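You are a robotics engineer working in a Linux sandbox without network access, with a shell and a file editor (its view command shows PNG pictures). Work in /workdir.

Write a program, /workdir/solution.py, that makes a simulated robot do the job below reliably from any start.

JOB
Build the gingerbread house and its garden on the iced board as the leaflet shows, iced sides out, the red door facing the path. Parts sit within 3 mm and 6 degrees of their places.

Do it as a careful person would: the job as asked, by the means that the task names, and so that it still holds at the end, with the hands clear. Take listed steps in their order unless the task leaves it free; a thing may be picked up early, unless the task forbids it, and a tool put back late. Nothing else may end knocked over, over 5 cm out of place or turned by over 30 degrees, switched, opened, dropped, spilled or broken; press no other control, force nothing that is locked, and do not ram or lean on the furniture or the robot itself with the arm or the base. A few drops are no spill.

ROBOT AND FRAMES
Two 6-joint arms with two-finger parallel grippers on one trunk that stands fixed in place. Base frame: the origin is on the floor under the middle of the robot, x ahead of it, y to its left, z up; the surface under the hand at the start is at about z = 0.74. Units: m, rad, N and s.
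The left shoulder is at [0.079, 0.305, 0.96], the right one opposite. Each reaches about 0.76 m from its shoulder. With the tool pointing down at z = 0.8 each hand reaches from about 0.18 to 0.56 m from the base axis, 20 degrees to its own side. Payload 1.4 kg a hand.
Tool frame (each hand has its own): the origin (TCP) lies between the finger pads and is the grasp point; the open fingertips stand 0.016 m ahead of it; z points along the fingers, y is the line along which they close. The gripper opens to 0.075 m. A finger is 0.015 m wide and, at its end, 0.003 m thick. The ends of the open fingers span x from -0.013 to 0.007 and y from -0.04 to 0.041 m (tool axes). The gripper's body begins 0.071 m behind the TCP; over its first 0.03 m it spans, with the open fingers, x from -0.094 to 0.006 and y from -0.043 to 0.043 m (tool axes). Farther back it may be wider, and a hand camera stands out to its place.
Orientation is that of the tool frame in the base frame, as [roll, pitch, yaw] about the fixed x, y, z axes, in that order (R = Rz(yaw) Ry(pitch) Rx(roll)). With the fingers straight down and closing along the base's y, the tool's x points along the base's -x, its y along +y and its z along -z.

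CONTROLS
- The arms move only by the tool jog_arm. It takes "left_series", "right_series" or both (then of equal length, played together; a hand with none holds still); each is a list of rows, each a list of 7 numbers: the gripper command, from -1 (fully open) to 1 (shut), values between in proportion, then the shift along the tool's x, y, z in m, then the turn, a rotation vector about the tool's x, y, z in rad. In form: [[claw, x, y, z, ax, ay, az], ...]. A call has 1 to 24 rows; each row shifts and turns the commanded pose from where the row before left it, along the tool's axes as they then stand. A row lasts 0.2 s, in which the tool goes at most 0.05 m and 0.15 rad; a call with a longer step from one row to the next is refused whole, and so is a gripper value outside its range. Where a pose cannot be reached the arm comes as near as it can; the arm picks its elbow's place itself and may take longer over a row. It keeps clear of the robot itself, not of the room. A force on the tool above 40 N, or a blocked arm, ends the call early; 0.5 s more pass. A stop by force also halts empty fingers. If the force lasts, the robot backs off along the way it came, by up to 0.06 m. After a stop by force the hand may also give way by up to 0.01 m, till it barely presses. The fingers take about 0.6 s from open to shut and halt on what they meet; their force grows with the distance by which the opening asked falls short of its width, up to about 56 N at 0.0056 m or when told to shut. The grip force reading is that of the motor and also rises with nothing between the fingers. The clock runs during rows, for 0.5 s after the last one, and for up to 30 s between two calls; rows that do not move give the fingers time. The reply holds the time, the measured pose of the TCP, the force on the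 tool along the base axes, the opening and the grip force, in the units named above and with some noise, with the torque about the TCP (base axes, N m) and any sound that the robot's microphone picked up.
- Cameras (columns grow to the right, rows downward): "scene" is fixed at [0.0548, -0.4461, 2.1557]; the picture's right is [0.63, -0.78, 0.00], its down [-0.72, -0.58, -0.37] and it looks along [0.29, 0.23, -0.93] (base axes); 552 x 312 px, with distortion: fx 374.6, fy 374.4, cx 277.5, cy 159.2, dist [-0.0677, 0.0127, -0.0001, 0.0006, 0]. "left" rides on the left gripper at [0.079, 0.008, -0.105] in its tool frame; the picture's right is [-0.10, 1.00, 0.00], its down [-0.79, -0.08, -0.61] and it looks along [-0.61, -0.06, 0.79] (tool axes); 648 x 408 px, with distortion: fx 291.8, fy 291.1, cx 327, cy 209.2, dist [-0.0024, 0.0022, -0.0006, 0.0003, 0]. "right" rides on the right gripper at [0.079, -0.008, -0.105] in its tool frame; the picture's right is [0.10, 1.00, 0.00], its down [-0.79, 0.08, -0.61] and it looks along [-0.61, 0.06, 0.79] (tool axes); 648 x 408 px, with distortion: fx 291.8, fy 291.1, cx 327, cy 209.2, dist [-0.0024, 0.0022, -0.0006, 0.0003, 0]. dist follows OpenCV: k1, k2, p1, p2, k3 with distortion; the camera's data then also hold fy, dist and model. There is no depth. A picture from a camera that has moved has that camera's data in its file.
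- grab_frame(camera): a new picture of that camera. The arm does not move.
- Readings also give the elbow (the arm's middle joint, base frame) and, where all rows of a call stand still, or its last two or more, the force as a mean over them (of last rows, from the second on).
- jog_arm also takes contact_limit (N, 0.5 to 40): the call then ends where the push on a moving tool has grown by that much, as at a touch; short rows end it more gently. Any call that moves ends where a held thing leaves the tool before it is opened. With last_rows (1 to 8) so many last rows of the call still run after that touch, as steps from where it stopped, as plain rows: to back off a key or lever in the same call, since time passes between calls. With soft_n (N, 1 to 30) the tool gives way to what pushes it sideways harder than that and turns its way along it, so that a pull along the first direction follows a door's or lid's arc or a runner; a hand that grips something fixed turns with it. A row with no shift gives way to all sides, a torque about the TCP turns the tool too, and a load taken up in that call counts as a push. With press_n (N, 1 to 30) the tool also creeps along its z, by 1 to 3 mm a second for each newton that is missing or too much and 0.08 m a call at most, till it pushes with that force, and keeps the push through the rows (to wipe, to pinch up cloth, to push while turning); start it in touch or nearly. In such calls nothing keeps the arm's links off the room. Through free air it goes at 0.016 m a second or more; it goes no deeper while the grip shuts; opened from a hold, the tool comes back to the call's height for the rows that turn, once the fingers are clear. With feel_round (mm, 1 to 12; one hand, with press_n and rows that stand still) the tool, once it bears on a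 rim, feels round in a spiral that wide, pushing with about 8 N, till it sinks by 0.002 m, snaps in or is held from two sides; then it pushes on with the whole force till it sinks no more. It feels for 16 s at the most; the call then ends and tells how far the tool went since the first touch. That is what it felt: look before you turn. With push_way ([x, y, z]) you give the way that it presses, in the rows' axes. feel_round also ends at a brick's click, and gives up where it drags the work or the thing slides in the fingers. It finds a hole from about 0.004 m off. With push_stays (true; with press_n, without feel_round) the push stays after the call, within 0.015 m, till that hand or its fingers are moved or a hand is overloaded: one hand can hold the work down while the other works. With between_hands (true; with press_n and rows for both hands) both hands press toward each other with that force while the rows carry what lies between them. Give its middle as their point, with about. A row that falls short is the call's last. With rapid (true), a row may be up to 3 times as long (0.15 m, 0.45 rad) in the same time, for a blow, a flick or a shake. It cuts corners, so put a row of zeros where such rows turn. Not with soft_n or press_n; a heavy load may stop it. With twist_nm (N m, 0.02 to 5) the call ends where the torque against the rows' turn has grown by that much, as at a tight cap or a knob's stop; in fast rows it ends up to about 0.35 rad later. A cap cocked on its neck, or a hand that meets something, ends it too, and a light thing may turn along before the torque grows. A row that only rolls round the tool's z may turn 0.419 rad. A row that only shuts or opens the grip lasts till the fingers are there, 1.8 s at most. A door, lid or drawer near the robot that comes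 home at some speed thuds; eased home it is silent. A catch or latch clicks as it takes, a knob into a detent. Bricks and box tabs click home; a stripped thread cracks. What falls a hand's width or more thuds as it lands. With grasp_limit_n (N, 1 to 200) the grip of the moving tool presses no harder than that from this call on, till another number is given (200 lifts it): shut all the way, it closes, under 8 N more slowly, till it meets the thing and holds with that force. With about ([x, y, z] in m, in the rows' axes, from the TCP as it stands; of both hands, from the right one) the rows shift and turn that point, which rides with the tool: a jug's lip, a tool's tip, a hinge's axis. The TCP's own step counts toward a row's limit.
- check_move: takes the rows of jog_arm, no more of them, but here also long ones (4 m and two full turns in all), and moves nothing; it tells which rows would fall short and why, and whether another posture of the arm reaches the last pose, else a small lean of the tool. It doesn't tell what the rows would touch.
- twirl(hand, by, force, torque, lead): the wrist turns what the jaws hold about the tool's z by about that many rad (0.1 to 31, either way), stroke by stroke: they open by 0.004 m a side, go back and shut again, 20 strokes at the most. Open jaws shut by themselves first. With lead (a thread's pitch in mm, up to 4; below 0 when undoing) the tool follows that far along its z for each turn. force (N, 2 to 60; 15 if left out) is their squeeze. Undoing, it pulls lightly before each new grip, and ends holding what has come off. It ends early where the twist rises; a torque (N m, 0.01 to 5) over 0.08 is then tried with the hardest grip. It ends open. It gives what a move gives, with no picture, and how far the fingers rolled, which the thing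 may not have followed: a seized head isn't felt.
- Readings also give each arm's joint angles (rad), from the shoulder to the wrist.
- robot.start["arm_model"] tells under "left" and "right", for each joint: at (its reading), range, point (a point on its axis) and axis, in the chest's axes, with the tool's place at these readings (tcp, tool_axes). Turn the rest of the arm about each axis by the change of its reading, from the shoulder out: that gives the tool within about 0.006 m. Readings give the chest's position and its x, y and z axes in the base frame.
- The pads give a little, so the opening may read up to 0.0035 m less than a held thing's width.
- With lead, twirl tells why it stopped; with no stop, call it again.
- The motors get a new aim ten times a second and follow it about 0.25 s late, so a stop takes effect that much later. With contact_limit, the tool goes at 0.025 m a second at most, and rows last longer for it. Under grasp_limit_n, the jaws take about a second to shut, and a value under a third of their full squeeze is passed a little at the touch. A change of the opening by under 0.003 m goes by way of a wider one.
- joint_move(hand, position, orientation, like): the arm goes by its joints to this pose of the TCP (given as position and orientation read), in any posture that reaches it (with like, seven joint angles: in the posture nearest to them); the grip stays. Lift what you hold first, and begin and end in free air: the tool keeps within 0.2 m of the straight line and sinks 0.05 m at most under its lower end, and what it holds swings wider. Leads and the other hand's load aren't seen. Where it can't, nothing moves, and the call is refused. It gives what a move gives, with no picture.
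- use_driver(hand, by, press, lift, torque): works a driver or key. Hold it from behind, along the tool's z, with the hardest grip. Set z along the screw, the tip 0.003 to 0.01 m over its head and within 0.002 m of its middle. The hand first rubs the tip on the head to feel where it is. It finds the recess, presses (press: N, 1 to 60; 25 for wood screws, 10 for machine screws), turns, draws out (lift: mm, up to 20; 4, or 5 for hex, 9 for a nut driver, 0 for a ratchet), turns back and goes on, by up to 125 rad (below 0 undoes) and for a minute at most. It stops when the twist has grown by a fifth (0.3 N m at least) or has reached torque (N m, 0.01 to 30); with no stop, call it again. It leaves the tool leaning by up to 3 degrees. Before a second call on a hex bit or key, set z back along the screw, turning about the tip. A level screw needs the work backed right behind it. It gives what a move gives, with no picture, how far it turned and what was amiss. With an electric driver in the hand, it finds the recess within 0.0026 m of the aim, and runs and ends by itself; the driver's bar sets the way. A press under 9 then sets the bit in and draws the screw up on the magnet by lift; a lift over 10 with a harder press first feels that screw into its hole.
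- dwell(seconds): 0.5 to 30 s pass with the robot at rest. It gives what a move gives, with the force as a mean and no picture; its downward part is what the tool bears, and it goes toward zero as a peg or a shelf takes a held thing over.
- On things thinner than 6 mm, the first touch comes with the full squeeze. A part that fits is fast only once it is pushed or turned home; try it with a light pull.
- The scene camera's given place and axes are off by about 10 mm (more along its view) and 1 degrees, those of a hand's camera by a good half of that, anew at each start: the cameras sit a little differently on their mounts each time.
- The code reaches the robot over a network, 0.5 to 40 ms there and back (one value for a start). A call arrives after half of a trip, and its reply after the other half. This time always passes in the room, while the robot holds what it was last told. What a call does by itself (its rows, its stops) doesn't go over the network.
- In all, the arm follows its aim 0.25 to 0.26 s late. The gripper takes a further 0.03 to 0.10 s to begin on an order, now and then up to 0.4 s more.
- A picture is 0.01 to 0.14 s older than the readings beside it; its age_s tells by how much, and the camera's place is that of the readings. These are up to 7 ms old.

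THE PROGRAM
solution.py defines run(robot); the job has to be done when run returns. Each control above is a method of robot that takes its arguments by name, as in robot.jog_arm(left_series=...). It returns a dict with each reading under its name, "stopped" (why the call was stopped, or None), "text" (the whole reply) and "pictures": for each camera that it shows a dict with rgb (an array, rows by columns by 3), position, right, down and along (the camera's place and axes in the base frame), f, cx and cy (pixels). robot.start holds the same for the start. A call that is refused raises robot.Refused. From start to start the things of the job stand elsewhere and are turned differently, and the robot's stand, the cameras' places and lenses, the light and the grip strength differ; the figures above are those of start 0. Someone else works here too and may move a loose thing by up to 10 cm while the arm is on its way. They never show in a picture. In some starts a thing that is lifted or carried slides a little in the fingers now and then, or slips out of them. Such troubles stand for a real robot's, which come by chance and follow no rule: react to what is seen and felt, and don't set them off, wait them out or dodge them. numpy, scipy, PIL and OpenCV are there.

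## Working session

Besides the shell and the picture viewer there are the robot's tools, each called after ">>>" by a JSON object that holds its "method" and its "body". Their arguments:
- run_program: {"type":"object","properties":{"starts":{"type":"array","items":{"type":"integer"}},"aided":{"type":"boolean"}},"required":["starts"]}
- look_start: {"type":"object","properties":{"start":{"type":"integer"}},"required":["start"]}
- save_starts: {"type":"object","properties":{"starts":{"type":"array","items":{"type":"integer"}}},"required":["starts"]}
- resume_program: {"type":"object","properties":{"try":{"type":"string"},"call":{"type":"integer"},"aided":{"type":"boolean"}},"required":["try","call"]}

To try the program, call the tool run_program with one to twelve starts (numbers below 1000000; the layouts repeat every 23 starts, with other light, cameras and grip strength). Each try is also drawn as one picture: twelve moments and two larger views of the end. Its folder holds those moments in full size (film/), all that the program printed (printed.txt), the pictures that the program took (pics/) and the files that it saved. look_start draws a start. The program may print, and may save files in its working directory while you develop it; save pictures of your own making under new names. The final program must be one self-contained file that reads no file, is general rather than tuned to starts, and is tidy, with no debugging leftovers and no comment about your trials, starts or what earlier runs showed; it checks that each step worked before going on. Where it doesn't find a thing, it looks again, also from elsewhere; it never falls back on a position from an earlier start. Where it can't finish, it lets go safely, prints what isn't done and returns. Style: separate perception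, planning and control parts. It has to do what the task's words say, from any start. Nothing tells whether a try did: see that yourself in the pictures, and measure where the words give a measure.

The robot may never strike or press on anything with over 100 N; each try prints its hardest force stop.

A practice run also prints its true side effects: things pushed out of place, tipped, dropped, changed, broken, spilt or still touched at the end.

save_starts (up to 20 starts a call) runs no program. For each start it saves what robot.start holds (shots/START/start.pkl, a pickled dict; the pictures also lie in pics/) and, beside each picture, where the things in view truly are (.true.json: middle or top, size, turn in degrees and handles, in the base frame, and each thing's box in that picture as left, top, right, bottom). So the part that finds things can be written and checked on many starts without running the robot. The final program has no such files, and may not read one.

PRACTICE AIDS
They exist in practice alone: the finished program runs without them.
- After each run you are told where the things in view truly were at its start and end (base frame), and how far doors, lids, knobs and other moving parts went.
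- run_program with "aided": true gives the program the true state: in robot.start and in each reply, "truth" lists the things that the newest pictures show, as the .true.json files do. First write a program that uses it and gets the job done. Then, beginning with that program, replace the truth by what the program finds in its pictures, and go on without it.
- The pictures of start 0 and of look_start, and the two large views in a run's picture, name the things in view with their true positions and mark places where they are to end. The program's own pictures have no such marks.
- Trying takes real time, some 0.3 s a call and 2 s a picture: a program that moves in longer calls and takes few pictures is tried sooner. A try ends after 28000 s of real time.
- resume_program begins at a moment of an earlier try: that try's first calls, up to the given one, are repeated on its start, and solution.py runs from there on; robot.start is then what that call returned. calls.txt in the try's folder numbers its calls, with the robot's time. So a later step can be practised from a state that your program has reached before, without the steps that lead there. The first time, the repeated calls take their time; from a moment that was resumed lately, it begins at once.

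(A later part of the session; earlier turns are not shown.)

```bash
cd /workdir && cat src/60_plan.py
```

```text
# ============================================================================
# Planning: grasps, handovers, paths and points of view
# ============================================================================

STAND_OFF = 0.045     # a grasp is approached from this far back along the fingers
SPARE = 0.014         # by this much the fingers open wider than what they take
LEEWAY = 0.007        # and by this much when they let go
LIFT = 0.025          # a piece is drawn this far out of its rack
MEETING_POINTS = [(0.36, 0, 0.93), (0.3, 0, 0.96), (0.4, 0, 1.0), (0.35, 0.1, 0.97), (0.35, -0.1, 0.97)]
GRACE = 0.002         # a plan keeps this much room in reserve for the grasp to turn out differently
HOVER = 0.006         # the gap over its place at which a piece is lined up


class Grasps:
    """Tool poses in a piece's frame, with the widths gripped, a cost for each and the openings to come with."""

    def __init__(self, poses, widths, costs, openings=None):
        self.poses, self.widths, self.costs = map(np.asarray, (poses, widths, costs))
        self.openings = np.minimum(self.widths + SPARE if openings is None else openings, FULL_OPENING)

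    def __getitem__(self, index):
        return Grasps(self.poses[index], self.widths[index], self.costs[index], self.openings[index])

    def __add__(self, other):
        return Grasps(np.r_[self.poses, other.poses], np.r_[self.widths, other.widths],
                      np.r_[self.costs, other.costs], np.r_[self.openings, other.openings])

    def __len__(self):
        return len(self.costs)

    def plus(self, costs):
        return Grasps(self.poses, self.widths, self.costs + costs, self.openings)

    def likeness(self, pose):
        apart = (self.poses - pose)[:, :3, 1:] / (1, 0.4, 0.02)
        return np.exp(-np.sum(apart ** 2, axis=(1, 2)))

    def best(self, count):
        """The cheapest ones, thinned out so that they differ."""
        rank, chosen = self.costs.copy(), []
        while len(chosen) < count and np.isfinite(rank).any():
            chosen.append(rank.argmin())
            rank += self.likeness(self.poses[chosen[-1]])
            rank[chosen[-1]] = np.inf
        return self[np.array(chosen, int)]


def present_grasp(arm):
    return Grasps([inverse(arm.held.local)], [arm.width], [0.0])


def both_ways(tip, closing, along, width, cost):
    """The two tool poses that put the fingertips at a point, given in millimetres."""
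    return [(frame((tip - 14.5 * along) * MM, np.c_[np.cross(y, along), y, along]), width * MM, cost)
            for y in (closing, -closing)]


def pinches(shape, slack):
    """Grasps on a biscuit's two faces, from every side; best within some slack of its middle."""
    mask = np.zeros((500, 500), np.uint8)
    cv2.fillPoly(mask, [np.rint(loop + 250).astype(np.int32) for loop in shape.loops], 1)
    z, x = np.argwhere(mask).mean(axis=0) - 250
    middle, grasps = np.array([x, 0, z]), []

    def inside(points):
        return mask[tuple(np.rint(points[..., [2, 0]].T + 250).astype(int))]

    for angle, aside in itertools.product(np.arange(0, 360, 15) * DEG, range(-63, 64, 7)):
        along = np.array([np.sin(angle), 0, -np.cos(angle)])
        side = np.cross((0, 1, 0), along)
        line = middle + aside * side + np.outer(np.arange(-90, 90), along)
        hits = inside(line)
        for depth in (9.5, 15, 22, 30) if hits.any() else ():
            tip = line[hits.argmax()] + depth * along
            pad = tip + np.array([a * side - b * along for a in range(-6, 7, 2) for b in range(1, 20, 2)])
            cover, after_slide = inside(pad).mean(), inside(pad + (0, 0, 15)).mean()
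            if cover > 0.35 and inside(tip - 2 * along):
                cost = (5 * (1 - cover) ** 2 + 4 * (1 - after_slide) ** 4
                        + norm((tip - 8 * along - middle) / (slack, 60, 60)) ** 2)
                grasps += both_ways(tip, np.array([0.0, 1, 0]), along, THICK, cost)
    return grasps


def clasps(centre, closing, depth, cost):
    """Grasps across a cane at one spot, from all round the level line of closing."""
    ways = [rot(angle * DEG * np.array(closing)) @ (0, 0, 1) for angle in range(0, 360, 15)]
    return [grasp for along in ways for grasp in both_ways(centre + depth * along, np.array(closing), along, 7.7, cost)]


def on_tiptoe(tilt):
    """The tool pose, tilted by so many degrees, that has the leading corner of the fingertips at the origin."""
    return turn(y=-tilt * DEG) @ at(-7 * np.sign(tilt) - 1.5, 0, -14.5)


def nips():
    """Grasps across the stick, with the fingertips a little past its axis."""
    return [(turn(x=roll * DEG) @ at(x, 0, past, yaw) @ on_tiptoe(tilt),
             10.8 * MM, (x / 36) ** 2 + 2.5 / past + (tilt / 90) ** 2)
            for x, roll, yaw, tilt, past in itertools.product(
                (-30, -15, 0, 15, 30), range(0, 360, 15), (0, 180), range(-45, 76, 15), (2, 4, 6.5))]


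def grasp_set(kind):
    """The grasps for everyday use; biscuits are safest taken by their faces."""
    shape, grasps = SHAPES[kind], []
    if kind == "cane":
        for z, angle in itertools.product((12, 26, 40), np.arange(0, 180, 22.5) * DEG):
            grasps += clasps((0, 0, z), (np.sin(angle), np.cos(angle), 0.0), 9, 1.3)
        grasps += clasps((6, 0, 58), (0.0, 1.0, 0.0), 12, 0.2)
    grasps = grasps or (nips() if kind == "stick" else pinches(shape, 15 if kind == "fence" else 60))
    grasps = Grasps(*zip(*grasps))
    return grasps[hand_boxes(grasps.poses, grasps.openings).gap(shape.boxes) > 0.0015]


def with_edge_holds(kind, grasps):
    """These grasps, and those across the edges of a piece that lies flat, with the fingertips just off the ground."""
    for x, z, width, direction, tight in SPANS[kind.split()[-1]]:
        span = at(x, 0, z) @ turn(y=-direction * DEG) @ turn(x=90 * DEG) @ turn(z=90 * DEG)
        holds = Grasps(*zip(*[
            (span @ turn(y=face * DEG) @ at(0, 0, 2.0, yaw) @ at(aside + 6 * np.sign(tilt) - tilt / 7.5, 0)
             @ on_tiptoe(tilt), width * MM, 1 + (tilt / 35) ** 2 + (aside / 4) ** 2, width * MM + (LEEWAY if tight else SPARE))
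            for face, yaw, tilt, aside in itertools.product((0, 180), (0, 180), range(-30, 46, 15), range(-4, 5, 2))]))
        gaps = hand_boxes(holds.poses, holds.openings).gap(SHAPES[kind].boxes)
        grasps += holds.plus(penalty(gaps, 0.0, 0.002))[gaps > 0.0005]
    return grasps


def edge_pushes():
    """Tool poses, in a rack's frame, with both fingertips before its near side."""
    return Grasps(*zip(*[
        push for y, pitch in itertools.product((-88, -94), np.array((15, 22, 30)) * DEG) for push in both_ways(
            np.array([0, y, -9.0]), np.array([1.0, 0, 0]), np.array([0, np.sin(pitch), -np.cos(pitch)]), 46, 1 - pitch)]))


def until_touch(tool, opening, way, boxes):
    """The tool pose, shifted along a way, at which the fingers come up against these boxes."""
    tools = shifts(np.outer(np.arange(0, 0.03, 0.0005), way)) @ tool
    clear = finger_boxes(tools, opening).gap(boxes) > 0
    return tools[np.argmax(clear[:-1] & ~clear[1:])]


def prods(shape, way):
    """Tool poses, in a gable's frame, with the fingertips before the face that is to be pushed this way."""
    choices = []
    for yaw, pitch in itertools.product(range(-45, 46, 15), np.array((35, 50, 65)) * DEG):
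        axes = rot((0, 0, yaw * DEG))
        along = axes @ (way * np.sin(pitch) - (0, 0, np.cos(pitch)))
        choices += [(shifts(-HOVER * way) @ until_touch(pose, SPARE, way, shape.boxes), width, cost)
                    for pose, width, cost in both_ways((0, 0, 68) - 25 * way, axes[:, 0], along, 0, (yaw / 45) ** 2)]
    choices = Grasps(*zip(*choices))
    return choices[hand_boxes(choices.poses, SPARE).gap(shape.boxes) > 0.8 * HOVER]


def penalty(value, least, ample):
    """A cost that is small for an ample value, and grows without bound towards the least."""
    return np.where(value > least, ((ample - least) / np.maximum(value - least, 1e-9)) ** 1.5 / 4, np.inf)


def posture_cost(arm, tools, grace=0.0):
    return penalty(margin(arm.solve(tools)) + 10 * grace, 0.0, 0.2)


def station_cost(arm, piece, grasps, spare, rise, obstacles, grace=0.0):
    """The cost of taking or leaving a piece at a pose, by each grasp."""
    tools = piece @ grasps.poses
    above = rise * (1 + 0.025 / max(norm(rise), 0.001))
    stops = np.stack([tools, tools @ shift(z=-STAND_OFF), shifts(rise) @ tools, tools, shifts(above) @ tools])
    costs = posture_cost(arm, stops[:3], grace).max(axis=0)
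    able = np.flatnonzero(costs < 20)
    costs[costs >= 20] = np.inf
    if len(able):
        openings = np.minimum(np.add.outer((spare, spare, 0, 0, 0), grasps.widths[able]), FULL_OPENING)
        gaps = arm.boxes(arm.solve(stops[:, able]), openings, load=False).gap(obstacles, 0.015)
        costs[able] += penalty(gaps.min(axis=0) + grace, 0.0, 0.006)
    return costs


def meeting_cost(first, second, grace=0.0):
    """For each pair of grasps, the cost of two hands holding one piece by them."""
    def room(tools, openings):
        return Boxes.join([hand_boxes(tools, openings), WAKE.boxes.at(tools)])

    costs = np.empty((len(first), len(second)))
    for i, (pose, opening) in enumerate(zip(first.poses, first.openings)):
        gaps = room(inverse(pose) @ second.poses, second.openings).gap(room(np.eye(4), opening), 0.025)
        costs[i] = penalty(gaps + grace, 0.003, 0.016)
    return costs


class Route:
    """How a piece gets to its place: the hands in turn, each with its grasp."""

    def __init__(self, piece, place, cost=np.inf, holds=()):
        self.piece, self.place, self.cost, self.holds = piece, place, cost, holds


class Planner:
    HANDOVER = 4.0
    LEANING = 60.0
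    STOPOVER = 3.0

    def __init__(self, world):
        self.world = world
        self.grasps = {kind: grasp_set(kind) for kind in SHAPES}
        self.stray_grasps = {kind: with_edge_holds(kind, grasps) for kind, grasps in self.grasps.items()}

    def shun(self, piece, grasp):
        """Make grasps like one that failed less likely to be chosen."""
        for sets in (self.grasps, self.stray_grasps):
            sets[piece.name] = sets[piece.name].plus(2 * sets[piece.name].likeness(grasp.poses))

    def way_out(self, piece):
        """The shift that frees a piece from where it is."""
        for place in self.world.places:
            if piece.name == place.kind and norm(place.miss(piece)) < 0.015:
                return self.world.board.pose[:3, :3] @ place.way * max(place.depth + HOVER, LIFT)
        return np.array([0, 0, LIFT])

    def takes(self, arm, piece, rise, grace=0.0):
        """The piece's grasps, with the cost of taking it from where it is."""
        grasps = (self.stray_grasps if piece in self.world.strays else self.grasps)[piece.name]
        afloat, obstacles = piece.boxes().gap(FURNITURE), self.world.obstacles([piece])
        pose = shift(z=-afloat) @ piece.pose if piece in self.world.strays and afloat < 0.005 else piece.pose
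        return grasps.plus(station_cost(arm, pose, grasps, SPARE, rise, obstacles, grace))

    def leaves(self, arm, piece, place, grasps, grace=0.0):
        """For each grasp, the cost of putting a piece in its place, and the pose it then has."""
        support, obstacles = place.support.pose, self.world.obstacles([piece])
        rise = support[:3, :3] @ place.way * (place.depth + HOVER)
        poses = place.poses()
        costs = np.array([station_cost(arm, support @ pose, grasps, LEEWAY, rise, obstacles, grace)
                          for pose in poses])
        return costs.min(axis=0) + self.LEANING * place.lean, poses[costs.argmin(axis=0)]

    def meeting_poses(self, piece, middle):
        """Poses of the piece in the free air before the board."""
        return shifts(middle) @ TURNINGS @ shifts(-piece.shape.middle)

    def handover_costs(self, piece, giver, given, taken):
        """For each pair of grasps, the cost of passing the piece from one to the other."""
        poses = self.meeting_poses(piece, (0.36, 0, 0.93))[:, None]
        giving = posture_cost(giver, poses @ given.poses).astype(np.float32)
        taking = posture_cost(self.world.other(giver), poses @ taken.poses).astype(np.float32)
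        postures = np.array([(column[:, None] + taking).min(axis=0) for column in giving.T])
        return self.HANDOVER + postures + meeting_cost(given, taken)

    def passing_cost(self, giver, given, grasp):
        """The cost of the other hand's coming to this grasp, with the giver standing as it does."""
        tools = giver.tool.pose @ inverse(given.poses[0]) @ grasp.poses @ np.array([np.eye(4), shift(z=-STAND_OFF)])
        return (meeting_cost(given, grasp[None], GRACE)[0, 0]
                + posture_cost(self.world.other(giver), tools, GRACE).max())

    def first_holds(self, piece):
        return [(arm, self.takes(arm, piece, self.way_out(piece))) for arm in self.world.arms]

    def route(self, piece, place, starts):
        """The cheapest route from any of the first holds, given as arms with their grasps.

        A cane may first be stood in a hole turned another way, and be taken up again from there."""
        world, grasps, places = self.world, self.grasps[piece.name], place.ways_in()
        routes = [self.direct(piece, way, starts) for way in places]
        if place.support is world.board and place.kind == "cane" and routes[0].cost > self.STOPOVER:
            routes += [self.stopover(piece, place, starts, hole.turned(yaw * DEG)) for hole in world.places
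                       if hole.kind == "cane" and hole.piece is None for yaw in (-50, -90, -130)]
        for count, way, (arm, first) in itertools.product((1, 2), places, starts):
            least = min(*(route.cost for route in routes), 200) - count * (self.HANDOVER + 1) - first.costs.min()
            if least > 0:
                last = grasps.plus(self.leaves(world.other(arm) if count == 1 else arm, piece, way, grasps)[0])
                if last.costs.min() < least:
                    stages = [first.best(60)] + [grasps.best(120)] * (count - 1) + [last.best(60)]
                    routes.append(self.relay(piece, way, arm, stages))
        return min(routes, key=lambda route: route.cost)

    def direct(self, piece, place, starts):
        """The cheapest route in one hand."""
        routes = [Route(piece, place)]
        for arm, first in starts:
            first = first[np.isfinite(first.costs)]
            if len(first):
                costs = first.costs + self.leaves(arm, piece, place, first, GRACE if arm.held else 0.0)[0]
                routes.append(Route(piece, place, costs.min(), [(arm, first[costs.argmin()])]))
        return min(routes, key=lambda route: route.cost)

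    def stopover(self, piece, place, starts, stop):
        """The route to a stop on the way, at the cost of going on from there too."""
        route = self.direct(piece, stop, starts)
        with piece.supposed(place.support.pose @ route.place.pose):
            route.cost += self.STOPOVER + self.direct(piece, place, self.first_holds(piece)).cost
        return route

    def relay(self, piece, place, arm, stages):
        """The cheapest chain of grasps, one from each stage, with the hands taking turns."""
        if not all(map(len, stages)):
            return Route(piece, place)
        costs, chains = stages[0].costs, [[(arm, grasp)] for grasp in stages[0]]
        for given, taken in zip(stages, stages[1:]):
            totals = costs[:, None] + self.handover_costs(piece, arm, given, taken) + taken.costs
            arm, costs = self.world.other(arm), totals.min(axis=0)
            chains = [chains[i] + [(arm, grasp)] for i, grasp in zip(totals.argmin(axis=0), taken)]
        return Route(piece, place, costs.min(), chains[costs.argmin()])

    def meeting(self, giver, grasp):
        """The giver's postures for passing its piece on to this grasp, best first."""
        piece, taker = giver.held, self.world.other(giver)
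        poses = np.concatenate([self.meeting_poses(piece, middle) for middle in MEETING_POINTS])
        giving, taking = poses @ inverse(piece.local), poses @ grasp.poses
        back = shift(z=-STAND_OFF)
        stops = [(giver, giving), (giver, giving @ back), (taker, taking), (taker, taking @ back)]
        costs = sum(posture_cost(arm, tools) for arm, tools in stops)
        costs += 0.1 * sum(np.abs(arm.solve(tools) - REST).sum(axis=1) for arm, tools in stops[::2])
        obstacles, choices = self.world.obstacles(), []
        for index in np.argsort(costs)[:40]:
            if np.isfinite(costs[index]):
                gives, takes = giver.solve(giving[index]), taker.solve(taking[index])
                room = min(arm.boxes(arm.solve(tools[index])).gap(obstacles) for arm, tools in stops)
                apart = min(giver.link_boxes(gives).gap(taker.boxes(takes)),
                            taker.link_boxes(takes).gap(giver.boxes(gives)))
                choices.append((costs[index] + penalty(min(room, apart), 0.015, 0.03), index))
        return [giver.solve(giving[index]) for cost, index in sorted(choices) if np.isfinite(cost)]

    def prod(self, place):
        """The hand and the tool pose, in its frame, that push a leaning gable upright; and where the tool ends."""
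        world, piece, way = self.world, place.piece, place.pose[1, :3]
        holds, obstacles = prods(piece.shape, way), world.obstacles([piece])
        upright = place.support.pose @ place.pose @ shifts(HOVER * way)
        costs = np.array([holds.costs + sum(station_cost(arm, pose, holds, SPARE, np.zeros(3), obstacles)
                                            for pose in (piece.pose, upright)) for arm in world.arms])
        hand, index = np.unravel_index(costs.argmin(), costs.shape)
        return costs.min(), world.arms[hand], holds[index], upright @ holds.poses[index]

    def reach_cost(self, piece):
        return min(grasps.costs.min() for _, grasps in self.first_holds(piece))

    def nearer_pose(self, rack):
        """Where a rack is best drawn to for its pieces to be within reach; None if it had better stay."""
        world = self.world
        others = Boxes.join([body.boxes() for body in world.things() if not body.rides_on(rack)])

        def cost(pose):
            with rack.supposed(pose):
                return sum(min(self.reach_cost(piece), 8) for piece in world.on(rack)[1:])

        best, least, room = None, cost(rack.pose) - 0.5, rack.boxes().gap(others, 0.025)
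        for distance, aside in itertools.product((0.03, 0.05, 0.07, 0.09, 0.11), (-0.35, 0, 0.35)):
            pose = rack.pose @ shift(aside * distance, -distance)
            if rack.shape.boxes.at(pose).gap(others) >= room and cost(pose) + 12 * distance < least:
                best, least = pose, cost(pose) + 12 * distance
        return best

    def shove(self, rack, goal):
        """The hand and the tool pose, in the rack's frame, that slide it to a goal.

        It is pushed by its near side, and drawn by open fingers low round one of its biscuits."""
        world, move = self.world, offset(rack.pose, goal)[:3]
        options = [(edge_pushes(), [])] if move[1] > 0 else []
        for piece in world.on(rack)[1:] if move[1] < 0 else ():
            grasps = self.grasps[piece.name]
            poses = piece.local @ grasps.poses
            tips = poses[:, :3] @ (0, 0, 0.0145, 1)
            costs = tips[:, 2] / 0.02 + np.abs(np.cross(tips, move)[:, 2]) / norm(move) / 0.02
            options += [(Grasps(poses, grasps.widths, costs), [piece])] * (
                piece.name not in CANDY and piece not in world.strays)
        choices = []
        for arm, (holds, between_fingers) in itertools.product(world.arms, options):
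            for pose in (rack.pose, goal):
                with rack.supposed(pose):
                    holds = holds.plus(station_cost(arm, pose, holds, SPARE, np.zeros(3),
                                                    world.obstacles(between_fingers)))
            choices.append((holds.costs.min(), arm, holds[holds.costs.argmin()]))
        return min(choices, key=lambda choice: choice[0], default=(np.inf, None, None))
```

```bash
cd /workdir && cat src/30_kit.py; cat tmp/t5.py tmp/t7.py; cat dev/x10.py dev/hooks.py
```

```text
# ============================================================================
# The kit: its pieces, their places in the racks and on the board
# ============================================================================
# A piece stands in its x-z plane with its iced side towards -y. The board's and
# the racks' frames lie in the middle of their tops, x to the right, y away.

THICK = 6.7
SLOT = 7.7
STRIPE = 9.19
TENON = 11.3
APEX = 107.8
SWEET = (2.37, 2.2)
BOARD_Z, RACK_Z = 0.765, 0.758


def slab(shape, x0, z0, x1, z1, lean=0.0):
    shape.block((x0, -THICK / 2, z0), (x1, THICK / 2, z1), lean * DEG)


def gable_shape(door):
    def on_slope(run, rise):
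        return (run + rise) * 0.5 ** 0.5, APEX + (rise - run) * 0.5 ** 0.5

    shape = Shape()
    shape.panel(mirrored([
        (25, -TENON), (25, 0), (57.8, 0), (57.8, APEX - 57.8), (47.1, APEX - 47.1), (47.1, 28.8),
        (37.5, 28.8), (37.5, APEX - 37.5), on_slope(37.15, 0), on_slope(37.15, 6), on_slope(35.9, 11.5),
        on_slope(25.3, 11.5), on_slope(24.05, 6), on_slope(24.05, 0), (0, APEX)]))
    shape.pipe([(-31.4, 69.3), (0, 100.5), (31.4, 69.3)], 1.6, 1.6)
    if door:
        doorway = np.r_[[(13, 3.5)], arc(0, 29.9, 13, None, 0, 180, 9), [(-13, 3.5)]]
        shape.ice(doorway, "red")
        shape.pipe(doorway, 2.1, 1.6)
        shape.pipe(arc(0, 68.35, 9.05, None, 0, 359.9, 13), 3.2, 1.9, "green")
        for k, paint in enumerate(("red", "green", "yellow", "red")):
            for side in (-1, 1):
                shape.sweet(side * 23.5, 10 + 11.9 * k, paint, *SWEET)
        shape.sweet(7.05, 19.3, "yellow", 2, 2.2)
    else:
        shape.ice(arc(0, 48.05, 16.1, count=18), "pane")
        for line in (arc(0, 48.05, 16.1, None, 0, 359.9, 19),
                     [(-16.1, 48.05), (16.1, 48.05)], [(0, 31.95), (0, 64.15)]):
            shape.pipe(line, 2.1, 1.6)
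        for k in range(-2, 3):
            shape.sweet(12.1 * k, 13.7, "icing", *SWEET)
    slab(shape, -57.8, 0, 57.8, 28.8)
    slab(shape, -37.5, 28.8, 37.5, APEX - 37.5)
    peak = APEX * 0.5 ** 0.5
    slab(shape, -peak, peak - 53, 53 - peak, peak, 45)
    slab(shape, 24 - peak, peak, 37.2 - peak, peak + 11.5, 45)
    slab(shape, peak - 37.2, peak, peak - 24, peak + 11.5, -45)
    slab(shape, -57.8, 28.8, -47.1, 60)
    slab(shape, 47.1, 28.8, 57.8, 60)
    slab(shape, -25, -TENON, 25, 0)
    return shape.finish()


def wall_shape():
    shape = Shape()
    shape.panel(mirrored([(35.6, 0), (35.6, 31.5), (44.9, 31.5), (44.9, 0), (55.9, 0), (55.9, 58)]))
    for x in (-16.15, 16.15):
        shape.ice(rectangle(x - 8.9, 18.2, x + 8.9, 37.8), "pane")
        for k in (-1, 0, 1):
            shape.pipe([(x + 8.9 * k, 17.5), (x + 8.9 * k, 38.5)], 2.1, 1.6)
            shape.pipe([(x - 9.6, 28 + 9.8 * k), (x + 9.6, 28 + 9.8 * k)], 2.1, 1.6)
    for part in ((-55.9, 31.5, 55.9, 58), (-35.6, 0, 35.6, 31.5), (-55.9, 0, -44.9, 31.5), (44.9, 0, 55.9, 31.5)):
        slab(shape, *part)
    return shape.finish()


def roof_shape():
    shape = Shape()
    shape.panel(rectangle(-62, 0, 62, 88), [rectangle(35.2 * k, 49.2, 45.3 * k, 65.6) for k in (-1, 1)])
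    for z, paint, count in ((79.7, "green", 6), (62.55, "red", 3), (44.5, "yellow", 6),
                            (29.6, "green", 6), (15.2, "red", 6)):
        for x in 19.16 * (np.arange(count) - (count - 1) / 2):
            shape.pipe(arc(x, z, 9.85, 10.0, 180, 360, 7), 1.6, 1.6)
            shape.sweet(x, z - 2.2, paint, *SWEET)
    for part in ((-62, 0, 62, 49.2), (-62, 65.6, 62, 88), (-35.2, 0, 35.2, 88), (-62, 0, -45.3, 88), (45.3, 0, 62, 88)):
        slab(shape, *part)
    return shape.finish()


def tree_shape(crown, paint, sweets, sweet_paints):
    shape = Shape()
    height = crown[-1][1]
    shape.panel(mirrored([(8, -TENON), (8, 0)] + crown[:-1] + [(1.45, height)]))
    shape.ice(inset(mirrored(crown[:-1] + [(0, height + 2.4)]), 1.6), paint)
    for (x, z), sweet_paint in zip(sweets, itertools.cycle(sweet_paints)):
        shape.sweet(x, z, sweet_paint, *SWEET)
    for (wide, low), (_, high) in zip(crown[::2], crown[1::2]):
        slab(shape, -wide, low, wide, (low + high) / 2)
        slab(shape, -0.7 * wide, (low + high) / 2, 0.7 * wide, high)
    slab(shape, -8, -TENON, 8, 0)
    return shape.finish()


def fence_shape():
    shape = Shape()
    shape.panel(mirrored([(18, -TENON), (18, 0), (30, 0), (30, 24.6), (22.5, 32.35),
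                          (15, 24.6), (7.5, 32.35), (0, 24.6)]))
    for z in (8.7, 19.8):
        shape.pipe([(-27.2, z), (27.2, z)], 1.6, 1.6)
    for k in (-3, -1, 1, 3):
        shape.pipe([(7.55 * k, 3.7), (7.55 * k, 28.5)], 2.1, 1.6)
    slab(shape, -30, 0, 30, 32.4)
    slab(shape, -18, -TENON, 18, 0)
    return shape.finish()


def cane_shape():
    shape = Shape()
    angle = np.r_[0, np.linspace(0, np.pi, 9), np.pi]
    sides = np.c_[np.cos(angle), 0 * angle, -np.sin(angle)]
    hubs = np.c_[np.full(11, 10.06), np.zeros(11), np.r_[-12, np.full(9, 52.1), 50.2]]
    shape.candy(hubs - 10.06 * sides, sides, 3.85, 16.3)
    shape.block((-3.9, -3.9, -12), (3.9, 3.9, 50))
    shape.block((-3.9, -3.9, 50), (24, 3.9, 66))
    return shape.finish()


def stick_shape():
    shape = Shape()
    shape.candy(np.array([(-60, 0, 0), (60, 0, 0)]), [(0, 0, -1)] * 2, 5.4, 17.2)
    shape.block((-60, -5.4, -5.4), (60, 5.4, 5.4))
    return shape.finish()


def socket(kind, x, y):
    """Outline of the hole that a piece stands in."""
    if kind == "cane":
        return arc(x, y, 4.2, count=14)
    half = {"gable": 25.8, "wall": 56.5, "roof": 62.6, "tree": 8.5, "fence": 18.6}[kind.split()[-1]]
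    return rectangle(x - half, y - SLOT / 2, x + half, y + SLOT / 2)


def board_shape():
    shape = Shape()
    shape.box((-137, -122, -25), (137, 122, -13), "slate")
    shape.loft([lying(rectangle(i - 125, i - 110, 125 - i, 110 - i), z)
                for i, z in ((0, -13), (0, -1.55), (1.55, 0))], "snow")
    shape.block((-125, -110, -13), (125, 110, 0))
    for place in leaflet_steps():
        if place.kind not in ("wall", "roof", "stick"):
            shape.face([lying(socket(place.kind, *place.pose[:2, 3] / MM), 0.05)], "hole")
    for k in range(6):
        shape.face([lying(arc(3 * (-1) ** k, -21 - 15.57 * k, 5.8, count=14), 0.4)], "button")
    return shape.finish()


def rack_shape(name):
    shape, half_length = Shape(), 145 if name == "panel rack" else 120
    shape.box((-half_length, -75, -18), (half_length, 75, 0), "wood")
    for kind, seat in RACKS[name]:
        if kind != "stick":
            shape.face([lying(socket(kind, *seat[:2, 3] / MM), 0.05)], "slot")
    for x in (-40, 40) if name == "garden rack" else ():
        for near, far, top in ((40.9, 45.9, 13), (45.9, 58.9, 8.2), (58.9, 63.9, 13)):
            shape.box((x - 4, near, 0), (x + 4, far, top), "wood")
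    return shape.finish()


def leaflet_shape():
    shape = Shape()
    shape.box((-200, -1, 0), (200, 1, 286), "snow", solid=False)
    shape.block((-210, -5, 0), (210, 40, 296))
    return shape.finish()


def at(x, y, z=0.0, yaw=0.0):
    return shift(x * MM, y * MM, z * MM) @ turn(z=yaw * DEG)


def roof_place(side):
    return at(0, 35.55, APEX, 90 * side) @ turn(x=-45 * DEG) @ at(0, -THICK / 2, -88)


SHAPES = {
    "door gable": gable_shape(True), "window gable": gable_shape(False),
    "wall": wall_shape(), "roof": roof_shape(), "stick": stick_shape(),
    "cane": cane_shape(), "fence": fence_shape(),
    "tall tree": tree_shape(
        [(26.4, 0), (10.3, 29.1), (20.1, 29.1), (6, 54.1), (13.2, 54.1), (0, 78.4)], "green",
        [(0, 60.5), (5.8, 40.8), (-6.7, 36), (0, 23.5), (10.6, 11.6), (-11.9, 9.5)], ("yellow", "red")),
    "small tree": tree_shape(
        [(20.7, 0), (8.3, 21.4), (15.9, 21.4), (4.9, 40), (10.4, 40), (0, 57.8)], "icing",
        [(0, 45.3), (4.7, 30.9), (-5.4, 27.3), (0, 18.2), (8.5, 9.3), (-9.7, 7.5)], ("blue",))}

JOINTS = {kind: np.array(spots) * MM for kind, spots in {  # where a piece meets the others
    "door gable": [(-25, 0, -TENON), (25, 0, -TENON)], "window gable": [(-25, 0, -TENON), (25, 0, -TENON)],
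    "wall": [(-40, 0, 15), (40, 0, 15)], "roof": [(-40, 0, 57), (40, 0, 57)],
    "stick": [(-50, 0, 0), (50, 0, 0)], "cane": [(0, 0, -12)], "fence": [(-18, 0, -TENON), (18, 0, -TENON)],
    "tall tree": [(-8, 0, -TENON), (8, 0, -TENON)], "small tree": [(-8, 0, -TENON), (8, 0, -TENON)]}.items()}

CANDY = ("cane", "stick")

SPANS = {  # where a piece that lies flat has two opposite edges: x, z, width, direction, and whether a notch is tight
    "gable": [(0, -7, 50, 0, False)] + [span for k in (-1, 1) for span in (
        (52.45 * k, 42, 10.7, 0, True), (26.9 * k, 91.5, 12.7, -45 * k, False))],
    "wall": [(x, 29, 58, 90, False) for x in (-22, 0, 22)] + [(50.4 * k, 16, 11, 0, True) for k in (-1, 1)],
    "roof": [(0, 57.4, 70.4, 0, True)] + [(53.65 * k, 57.4, 16.7, 0, True) for k in (-1, 1)],
    "tree": [(0, -7, 16, 0, False)], "fence": [(0, 12, 60, 0, False), (0, -7, 36, 0, False)],
    "cane": [(0, z, 7.7, 0, False) for z in (0, 12, 24, 36)], "stick": []}

HOUSE = {  # the height at which the gables hold each part of the house
    "door gable": 0.0, "window gable": 0.0, "wall": 0.03, "roof": 0.09, "stick": 0.09}

RACKS = {
    "panel rack": [
        ("door gable", at(-71.4, 54.2, 0.5)), ("window gable", at(71.4, 54.2, 0.5)),
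        ("roof", at(-71.4, 0, -11.5)), ("roof", at(71.4, 0, -11.5)),
        ("wall", at(-71.4, -54.2, -12)), ("wall", at(71.4, -54.2, -12))],
    "garden rack": [
        ("tall tree", at(-77.5, 2.3)), ("small tree", at(-3.5, 2.3)),
        ("fence", at(-79.8, -51.8, 0.5)), ("fence", at(-1.4, -51.8, 0.5)),
        ("cane", at(52.7, -52, -1.3) @ turn(y=0.05)), ("cane", at(62.7, 2, -1.3) @ turn(y=0.05)),
        ("stick", at(0, 52.4, 13.6))]}


class Place:
    """Where a piece goes on the board or in a rack, and the straight way by which it gets there."""

    def __init__(self, support, name, kind, pose, way=(0, 0, 1), depth=TENON, mouth=None):
        self.support, self.name, self.kind, self.pose = support, name, kind, pose
        self.way = np.array(way) / norm(way)
        self.depth = depth * MM  # this far back along its way, the piece is clear of all
        self.mouth = (mouth or depth) * MM  # and from here on it is guided
        self.drop = 0.006 if kind == "stick" else 0.0  # a groove leaves no room for the fingers
        self.loose = kind in ("roof", "stick")  # these are not centred by what they rest on
        self.piece = None
        self.upright, self.lean = self, 0.0

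    def ways_in(self):
        """A gable that the hand cannot hold upright over its slot may go in leaning."""
        leans = (12, 15, 18) if "gable" in self.kind and self.support.name == "board" else ()
        return [self] + [self.leaning(lean * DEG) for lean in leans]

    def leaning(self, lean):
        """This place, with the piece wedged in the mouth of its slot and leaning towards the robot."""
        sunk, foot = (SLOT - THICK * np.cos(lean)) / np.sin(lean) + 1, shifts(self.pose[:3, 3])
        pose = (foot @ at(0, 0.3 - SLOT / 2) @ turn(x=lean) @ at(0, THICK / 2, TENON - sunk)
                @ inverse(foot) @ self.pose)
        place = Place(self.support, self.name, self.kind, pose, pose[:3, 2], sunk)
        place.upright, place.lean = self, lean
        return place

    def turned(self, yaw):
        return Place(self.support, self.name, self.kind, shifts(self.pose[:3, 3]) @ turn(z=yaw))

    def poses(self):
        """All poses, alike to look at, in which the piece may be let go."""
        pose = shifts(self.way * self.drop) @ self.pose
        if self.kind != "stick":
            return pose[None]
        return np.array([pose @ turn(z=flip) @ turn(x=roll * DEG)
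                         for flip in (0, np.pi) for roll in range(0, 360, 15)])

    def miss(self, piece):
        """From where the middle of a piece belongs to where it is, in the support's axes."""
        return apply(inverse(self.support.pose), piece.middle) - apply(self.pose, piece.shape.middle)

    def holds(self, piece, tolerance=0.003):
        pose = inverse(self.support.pose) @ piece.pose
        turned = norm(offset(self.pose, pose)[3:])
        if self.kind == "stick":
            turned = np.arccos(min(abs(self.pose[:3, 0] @ pose[:3, 0]), 1))
        return piece.name == self.kind and norm(self.miss(piece)) < tolerance and turned < tolerance * 35

    def props(self, piece):
        """Whether the piece is a gable that has its foot in this place and leans towards the robot."""
        pose, feet = inverse(self.support.pose) @ piece.pose, JOINTS[self.kind]
        return (piece.name == self.kind and "gable" in self.kind and pose[1, 2] < -2 * DEG
                and np.abs(apply(pose, feet) - apply(self.pose, feet)).max() < 0.009)

    def bears(self, piece):
        """Whether the piece is down in this place, if not quite true."""
        return self.props(piece) or self.holds(piece, 0.007) and self.miss(piece) @ self.way < 0.0025


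def leaflet_steps(board=None):
    return [Place(board, *step) for step in (
        ("back gable", "window gable", at(0, 75.8, 0, 180)),
        ("front gable", "door gable", at(0, -4.7)),
        ("left wall", "wall", at(-42.25, 35.55, 0, -90), (0, 0, 1), 71, 29.5),
        ("right wall", "wall", at(42.25, 35.55, 0, 90), (0, 0, 1), 71, 29.5),
        ("left roof", "roof", roof_place(-1), (-1, 0, 1)),
        ("right roof", "roof", roof_place(1), (1, 0, 1)),
        ("ridge", "stick", at(0, 35.55, 115.4, 90), (0, 0, 1), 2),
        ("left cane", "cane", at(-34.25, -54.05, -1, 180)),
        ("right cane", "cane", at(34.25, -54.05, -1)),
        ("left tree", "tall tree", at(-88.6, -45)),
        ("right tree", "small tree", at(88.6, -45)),
        ("left fence", "fence", at(-58.25, -92.3)),
        ("right fence", "fence", at(58.25, -92.3)))]


def finger_shape(side):
    """A finger in the tool's axes; the inside of its tip lies at y = 0."""
    shape = Shape()
    z = np.array([-44.6, -32.9, -15.1, 13.8])
    front, back = np.full(4, 8.5), np.array([-65.2, -48.4, -33.1, -5.2])
    inner, outer = (z[-1] - z) * 0.057, np.array([20.3, 15.6, 7.9, 2.4])
    a, b, c, d = (np.c_[x, side * y, z] for x, y in
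                  ((front, inner), (front, outer), (back, outer), (back, inner)))
    faces = [np.r_[b, a[::-1]], np.r_[a, d[::-1]], [a[-1], b[-1], c[-1], d[-1]]]
    faces += [[p[i], p[i + 1], q[i + 1], q[i]] for p, q in ((c, b), (d, c)) for i in range(3)]
    for face in faces:
        shape.face([np.array(face)[::side]], "metal")

    def span(x0, x1, y0, y1, z0, z1):
        return (x0, min(side * y0, side * y1), z0), (x1, max(side * y0, side * y1), z1)

    shape.box(*span(-92, 9.5, 1, 26.5, -70, -43.7), "hidden")
    shape.box(*span(-92, 9.5, -33.5, 27.5, -77.5, -69), "hidden", solid=False)
    shape.block(*span(-6, 8.5, 0, 5, 2, 15.5))
    shape.block(*span(-17, 8.5, 1, 8.5, -14, 2))
    shape.block(*span(-32, 8.5, 2, 14, -28, -14))
    shape.block(*span(-48, 8.5, 2, 20, -44, -28))
< truncated lines 321-329 >
...101), (7, 48, -75), "hidden")
    shape.box((-75, -31, -205), (-13, 31, -101), "hidden")
    shape.box((-13, -14, -135), (68, 14, -105), "hidden")
    shape.box((68, -22, -132), (100, 22, -98), "hidden")
    return shape.finish()


def wake_shape():
    """The room behind a hand: for its wrist however bent, and for drawing back."""
    shape = Shape()
    shape.box((-119, -75, -300), (31, 75, -130), "hidden")
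    shape.block((-94, -48, -130), (7, 48, -101))
    shape.block((31, -24, -192), (104, 24, -96))
    return shape.finish()


def link_shapes():
    """Upper arm, forearm and wrist; the robot wants extra room round the elbow."""
    upper, fore, wrist = Shape(), Shape(), Shape()
    upper.box((-35, -40, -35), (35, 40, 299), "hidden")
    fore.box((-35, -35, 5), (275, 35, 95), "hidden")
    fore.block((-75, -75, -50), (75, 75, 135))
    wrist.box((-31, -35, -40), (105, 35, 80), "hidden")
    return [shape.finish() for shape in (upper, fore, wrist)]
exec(open('/workdir/dev/replay.py').read())
import re
WORD={'cane':'cane','small tree':'small','tall tree':'tall','wall':'wall','roof':'roof','window gable':'window','door gable':'door','fence':'fence','stick':'stick'}
def truth(R,call,word,near):
    for c in range(call,call+40):
        if c-1>=len(R.L['log']): break
        T=[t for t in R.reply(c).get('truth') or [] if word in t['name'] and 'rack' not in t['name']]
        if T: return min(T,key=lambda t:norm(np.array(t['centre'])-near))
def case(run,calls):
    R=Replay(run);E=R.B.eyes;earlier=[]
    for call in calls:
        i=next(k for k,f in enumerate(R.L['fits']) if f['views'][0][0]==call)
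        V,wanted,st=R.before_fit(i);E.match(V,wanted,wanted,st);piece=next(p for p in R.W.unknown if p in R.W.pieces)
        if not earlier: spot=np.r_[piece.middle[:2],TABLE_Z]
        t=time.time();ok=earlier and E.find_stray(V+earlier[:2],piece,spot)
        if ok:
            F=E.fit(V+earlier,[piece],FINE);T=truth(R,call,WORD[piece.name],piece.middle)
            print(run,call,piece.name,'FOUND err',np.round((piece.middle-T['centre'])*1e3),'tilt %.0f/%s'%(np.arccos(abs(piece.pose[2,2]))/DEG,T.get('tilt')),'%d/%.2f'%F.agreement([piece]),piece.parent and piece.parent.name,'%.0fs'%(time.time()-t),flush=True);return R,piece
        if earlier: print(run,call,piece.name,'no %.0fs'%(time.time()-t),flush=True)
        earlier.insert(0,E.kept(V[0]))
    return R,None
CASES=[('056_start3',(33,35,38)),('056_start1',(403,405,408)),('056_start7',(70,72,74))]
if __name__=='__main__':
    for c in CASES: case(*c)
__name__='x';exec(open('/workdir/tmp/t5.py').read())
rows=[]
for run,call in (('056_start1',403),('056_start1',405),('056_start9',377),('056_start9',187)):
    R=Replay(run);E=R.B.eyes
    i=next(k for k,f in enumerate(R.L['fits']) if f['views'][0][0]>=call)
    V,wanted,st=R.before_fit(i);E.match(V,wanted,wanted,st);v=E.renewed(V)[0]
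    D=Drawing(v,1);photo=v.shrunk(1);model=D.paint(photo,True)
    def busy(p):
        p=unshaded(cv2.GaussianBlur(p,(0,0),0.8));return np.sqrt(sum(np.sum(cv2.Sobel(p,cv2.CV_32F,dx,1-dx,scale=0.125)**2,axis=2) for dx in(0,1)))
    ex=np.clip((busy(photo)-1.5*cv2.dilate(busy(model),np.ones((5,5))))/5-0.8,0,2.5)
    ex=cv2.erode(cv2.dilate(ex,np.ones((7,7))),np.ones((9,9)))
    g=lambda a:cv2.cvtColor(np.clip(a*100,0,255).astype(np.uint8),cv2.COLOR_GRAY2BGR)
    S=Surprise(v,None,1)
    rows.append(cv2.resize(np.hstack([photo[::-1,::-1,::-1].clip(0,255).astype(np.uint8),g(S.fields[::-1,::-1,3]),g(ex[::-1,::-1])]),None,fx=0.6,fy=0.6,interpolation=cv2.INTER_AREA))
cv2.imwrite('tmp/a.png',np.vstack(rows))

LIMIT=1080
def main(B):
    W=B.world;seed=int(abs(SPY.start['left_position'][0])*1e4+abs(SPY.start['right_position'][1])*1e6);rng=np.random.default_rng(seed)
    B.survey();B.survey=lambda:None
    mode=seed%3
    if mode==2: W.places[:]=[W.places[i] for i in 7+rng.permutation(6)]
    p={0:(1,1,.5,.5,.5,.5,.5),1:(0,0,.8,.8,1,1,1),2:(1,)*6}[mode]
    when={pl:(rng.integers(0,75) if rng.random()<q else 10**6) for pl,q in zip(W.places,p)}
    rows=collections.Counter();P=Drive.play;DROPS=[]
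    def play(s,poses,grip,options):
        arm=s.arm;pl=B.next_place()
        if arm.held and pl in when and not W.other(arm).held and grip==s.grip and not SEAT[0] and arm.held not in W.strays and CARRY[0]:
            left=when[pl]-rows[pl];rows[pl]+=len(poses)
            if left<len(poses):
                del when[pl];P(s,poses[:max(left,1)],grip,{});piece=arm.held;m=piece.middle
                z=[0.]*6;o=max(grip-0.3,-1)
                r=SPY.jog_arm(**{arm.name+'_series':[[o]+z]*4});crash='crash' in r['text']
                r=SPY.jog_arm(**{arm.name+'_series':[[grip]+z]})
                for a in W.arms: a.take_reading(r)
                print('\nDROP call %d %s from %s %s'%(SPY.n,piece.name,np.round(m,3),'CRASH' if crash or 'crash' in r['text'] else ''))
                if arm.has_dropped(): raise Stuck('a piece has slipped out of the fingers')
                return poses[max(left,1):]
        return P(s,poses,grip,options)
    Drive.play=play
    CARRY=[False]
    def carrying(cls,name):
        f=getattr(cls,name)
        def g(*a,**k):
            CARRY[0]=True
            try: return f(*a,**k)
            finally: CARRY[0]=False
        setattr(cls,name,g)
    carrying(Drive,'travel');carrying(Drive,'settle')
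    S=Builder.search
    def search(s,piece):
        S(s,piece);print('FOUND call %d %s at %s ny %.2f on %s %s'%(SPY.n,piece.name,np.round(piece.middle,4),piece.pose[2,1],piece.parent and piece.parent.name,'stray' if piece in W.strays else 'seated'))
    Builder.search=search
    ST=Builder.step
    def step(s,place):
        if time.time()-T0>LIMIT and not B.held(): raise TimeoutError
        return ST(s,place)
    Builder.step=step
    try:
        while True:
            B.build();pl=B.next_place()
            if pl is None: break
            print('FAILED',pl.name)
            for a in W.arms:
                if a.held: B.set_down(a)
            for q in W.pieces:
                if q in W.unknown: raise TimeoutError
            gone=[q for q in W.places if q.piece is None and (q.kind==pl.kind or q.kind in HOUSE and pl.kind in HOUSE)]
            W.places[:]=[q for q in W.places if q not in gone]
            for q in W.places: when.setdefault(q,rng.integers(0,75)) if q.piece is None else 0
    except TimeoutError: pass
VERBOSE=0
KEEP=('Error','end;')

# ---- development hooks (not part of the final program) ----
import pickle,time,zlib,base64,traceback
np.set_printoptions(precision=2,suppress=True,linewidth=190)
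class Spy:
    def __init__(s,robot):
        s.robot=robot;s.start=robot.start;s.Refused=robot.Refused;s.n=0;s.log=[];s.truth=robot.start.get('truth');s.pics=0;s.t=0
    def __getattr__(s,name):
        f=getattr(s.robot,name)
        def call(**kw):
            s.n+=1;r=f(**kw)
            if r.get('truth'): s.truth=r['truth']
            s.t=r.get('time',s.t)
            k={a:b for a,b in r.items() if a!='pictures'}
            k['pictures']={c:{a:b for a,b in p.items() if a!='rgb'} for c,p in (r.get('pictures') or {}).items()}
            for c,p in (r.get('pictures') or {}).items(): p['call']=s.n+CALL0;p['cam']=c;s.pics+=1
            s.log.append((name,kw,k))
            if r.get('stopped'): print('  !! call',s.n+CALL0,'STOPPED',r['stopped'])
            for line in r.get('text','').split('\n'):
                if any(w in line.lower() for w in ('sound','heard','thud','click','crack','short','reach','clear')) and name!='check_move': print('  !! call',s.n+CALL0,line[:300])
            return r
        return call
CALL0=0;SPY=None;B=None;FITS=[];STATES={}
def all_bodies(W): return [W.overhead,W.board,W.leaflet]+W.racks+W.pieces+[b for a in W.arms for b in [a.tool,a.camera]+a.fingers]
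def get_state(B):
    W=B.world;L=all_bodies(W);T=L+[a.flaws for a in W.arms];ix=lambda b:None if b is None else T.index(b)
    plain=lambda o:{k:copy.deepcopy(v) for k,v in vars(o).items() if isinstance(v,(np.ndarray,float,int,bool,np.floating))}
    return dict(bodies=[(b.local.copy(),ix(b.parent)) for b in L],unknown=[ix(b) for b in W.unknown],strays=[ix(b) for b in W.strays],slots=[(ix(t),r) for t,r in W.belief.slots.items()],cov=W.belief.covariance.copy(),
      arms=[(plain(a),a.flaws.values.copy(),ix(a.held),plain(B.drives[a])) for a in W.arms],places=[ix(p.piece) for p in W.places])
def set_state(B,S):
    W=B.world;L=all_bodies(W);T=L+[a.flaws for a in W.arms];at_=lambda i:None if i is None else T[i]
    for b,(l,p) in zip(L,S['bodies']): b.local=l.copy();b.parent=at_(p)
    W.unknown=[T[i] for i in S['unknown']];W.strays={T[i] for i in S.get('strays',[])};W.belief.slots={T[i]:r for i,r in S['slots']};W.belief.covariance=S['cov'].copy()
    for a,(p,f,h,d) in zip(W.arms,S['arms']): vars(a).update(copy.deepcopy(p));a.flaws.values=f.copy();a.held=at_(h);vars(B.drives[a]).update(copy.deepcopy(d))
    for p,i in zip(W.places,S['places']): p.piece=at_(i)
def mark(tag='',quiet=False):
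    STATES[SPY.n+CALL0]=get_state(B)
    if not quiet: print('== call %d t=%.0f real=%.0f %s'%(SPY.n+CALL0,SPY.t,time.time()-T0,tag),flush=True)
_V=View.__init__
def _vi(s,picture,camera,bodies): _V(s,picture,camera,bodies);s.call=(picture.get('call',0),camera.name.split()[0])
View.__init__=_vi
_F=Fit.__init__;STAGE={ROUGH:'R',NORMAL:'N',FINE:'F'}
def _fi(s,belief,views,wanted,stages=NORMAL):
    L=all_bodies(B.world) if B else None
    if B: S=get_state(B);S['cov']=S['cov'][np.triu_indices(len(S['cov']))].astype(np.float32)
    if B: FITS.append(dict(state=S,views=[v.call for v in views],wanted=[L.index(b) for b in wanted],stages=stages))
    _F(s,belief,views,wanted,stages)
    if not B: return
    ag=['%s %d/%.2f'%(b.name,*s.agreement([b])) for b in wanted if s.agreement([b])[0]>10]
    mv=['%s %.1f/%.0f'%(b.name,norm(p[:3])*1e3,norm(p[3:])*1e3) for b,p in zip(s.free,s.step.reshape(-1,6)) if norm(p[:3])>7e-4 or norm(p[3:])>0.012]
    LAST[0]=('   fit%d %s %s: %s | %s'%(len(FITS)-1,STAGE.get(stages,'?'),' '.join('%d%s'%(c,n[0]) for c,n in FITS[-1]['views']),', '.join(ag),', '.join(mv)))
    if VERBOSE: print(LAST[0])
Fit.__init__=_fi
LAST=[''];_M=Eyes.match
def _ma(s,*a,**k):
    r=_M(s,*a,**k)
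    if not r: print('   REJECTED' if VERBOSE else 'REJ'+LAST[0])
    return r
Eyes.match=_ma
_G=Drive.glide
def _gl(s,*goals,**k):
    goal=goals[-1];e0=goal[:3,3]-s.arm.tool.pose[:3,3];q0=s.arm.joints;want=s.arm.solve(goal)-s.arm.solve(s.arm.tool.pose)
    r=_G(s,*goals,**k);e=s.arm.tool.pose[:3,3]-goal[:3,3]
    if SEAT[0] and k.get('pace')==0.004: _note(B,'peck',SEAT[0].misses())
    if VERBOSE>1: print('   glide%d %s by %s left %s rot %.0f | dq %s miss %s'%(SPY.n+CALL0,s.arm.name[0],np.round(e0*1e3,1),np.round(e*1e3,1),norm(offset(goal,s.arm.tool.pose)[3:])*1e3,np.round(want*1e3).astype(int),np.round((s.arm.joints-q0-want)*1e3).astype(int)))
    return r
Drive.glide=_gl
def _note(s,word,m):
    arm=next((a for a in s.world.arms if a.held),None)
    c=m.mean(axis=0)*1e3;d=(m[-1]-m[0])*500
    print(' %s%s(%.1f %.1f %.1f%s)'%(word[0] if word!='placed' else word,SPY.n+CALL0 if word!='hover' else '',*c,'' if norm(d)<.5 else ' ~%.1f'%norm(d)),end='\n' if word=='placed' else '' if word!='peck' else 'F%.0f'%norm(SPY.log[-1][2][arm.name+'_force']))
_ME=Builder.measure
def _me(s,seating): _ME(s,seating);_note(s,'seen',seating.misses())
Builder.measure=_me
_LO=Builder.lower;SEAT=[None]
def _lo(s,seating,f):
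    SEAT[0]=seating
    try: return _LO(s,seating,f)
    finally: SEAT[0]=None
Builder.lower=_lo
_CK=Builder.check
def _ck(s,place,c):
    piece=place.piece;_CK(s,place,c);_note(s,'placed',place.miss(piece)[None])
Builder.check=_ck
_PLAN=Builder.plan
def _plan(s,place): s.route=_PLAN(s,place);return s.route
Builder.plan=_plan
_P=Drive.pinch
def _pi(s,w,f):
    r=_P(s,w,f)
    if not r or w>0.007 and not f or not (8<s.arm.squeeze<60 if f else 3.2<s.arm.squeeze<11): print('   %d pinch %s %.1f -> %.1f mm %.1f N'%(SPY.n+CALL0,s.arm.name,w*1e3,s.arm.opening*1e3,s.arm.squeeze))
    return r
Drive.pinch=_pi
def _wrap(name):
    f=getattr(Builder,name)
    def g(s,*a):
        if name in('take','hand_over','insert'): print(' > %s%s %.1f %s'%(name,'' if s.route.place in s.world.places else ' VIA',s.route.cost,' '.join(desc(*h) for h in s.route.holds[(name!='take'):3 if name=='take' else 2])))
        else: print(' > %d %s %s'%(SPY.n+CALL0,name,a[0].name if a else ''),np.round(offset(a[0].pose,a[1])*1e3) if name=='shove' else '')
        try: return f(s,*a)
        finally: mark('',True)
    setattr(Builder,name,g)
for _n in ('take','hand_over','insert','search','locate','inspect','adjust','shove','stand_up','set_down'): _wrap(_n)
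_EI=Builder.ease_in
def _ei(s,seating): print(' EASE',end='');_EI(s,seating)
Builder.ease_in=_ei
_T=Eyes.track
def _tr(s,views,piece,*a):
    l0=piece.local;n=len(FITS);r=_T(s,views,piece,*a);d=offset(inverse(l0),inverse(piece.local))*1e3
    if not r: print('   TRACK FAILED',LAST[0])
    elif norm(d[:3])>3 or norm(d[3:])>60: print('   SLID fit%d'%n,np.round(d).astype(int))
    return r
Eyes.track=_tr
_CH=Builder.inspect
def _ch(s):
    had=[p for p in s.world.places if p.piece];_CH(s)
    print('   misses',' '.join('%s(%.1f %.1f %.1f)'%(p.name,*p.miss(p.piece)*1e3) for p in s.world.places if p.piece))
    for p in had:
        if not p.piece: print('   UNPLACED',p.name,LAST[0])
Builder.inspect=_ch
_RV=Eyes.review
def _rv(s,views):
    r=_RV(s,views)
    if not r or min(r.values())<0.55: print('   REVIEW',LAST[0])
    return r
Eyes.review=_rv
VERBOSE=1;STATE=None;KEEP=('Trying','SLID','UNPLACED','MISSING','!!','Error','end;','FAILED')
def desc(a,g):
    P=g.poses;v=lambda x:''.join('%+d'%round(10*c) for c in x);return '%s(w%.0f %.0f,%.0f z%s y%s c%.1f)'%(a.name[0],g.widths*1e3,P[0,3]*1e3,P[2,3]*1e3,v(P[:3,2]),v(P[:3,1]),g.costs)
def run(robot):
    global SPY,B,T0
    T0=time.time();SPY=Spy(robot)
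    import sys,io
    out=sys.stdout;buf=sys.stdout=io.StringIO()
    try: _run(robot)
    finally:
        sys.stdout=out;t=buf.getvalue();open('notes.txt','w').write(t)
        keep=[l[:150] for l in t.split('\n') if any(w in l for w in KEEP)]
        print('\n'.join(keep[:6]+keep[6:][-5:]))
def _run(robot):
    global B
    if STATE:
        SPY.start,state=pickle.loads(zlib.decompress(base64.b64decode(STATE)));SPY.t=robot.start.get('time',0)
        for p in SPY.start['pictures'].values(): p['rgb']=np.zeros(p['rgb'],np.uint8)
    START=dict(SPY.start,pictures={c:dict(p,rgb=p['rgb'].shape) for c,p in SPY.start['pictures'].items()})
    B=Builder(SPY)
    if STATE: set_state(B,state)
    try: main(B)
    except Exception: print(traceback.format_exc())
    mark('end; pictures %d'%SPY.pics)
    print('MISSING',B.undone(),'cpu %.0f'%time.process_time())
    open('log.pkl','wb').write(zlib.compress(pickle.dumps(dict(log=SPY.log,fits=FITS,states=STATES,call0=CALL0,start=START))))
_RL=Builder.release
def _rl(s,seating): _RL(s,seating);mark(seating.place.name)
Builder.release=_rl
```

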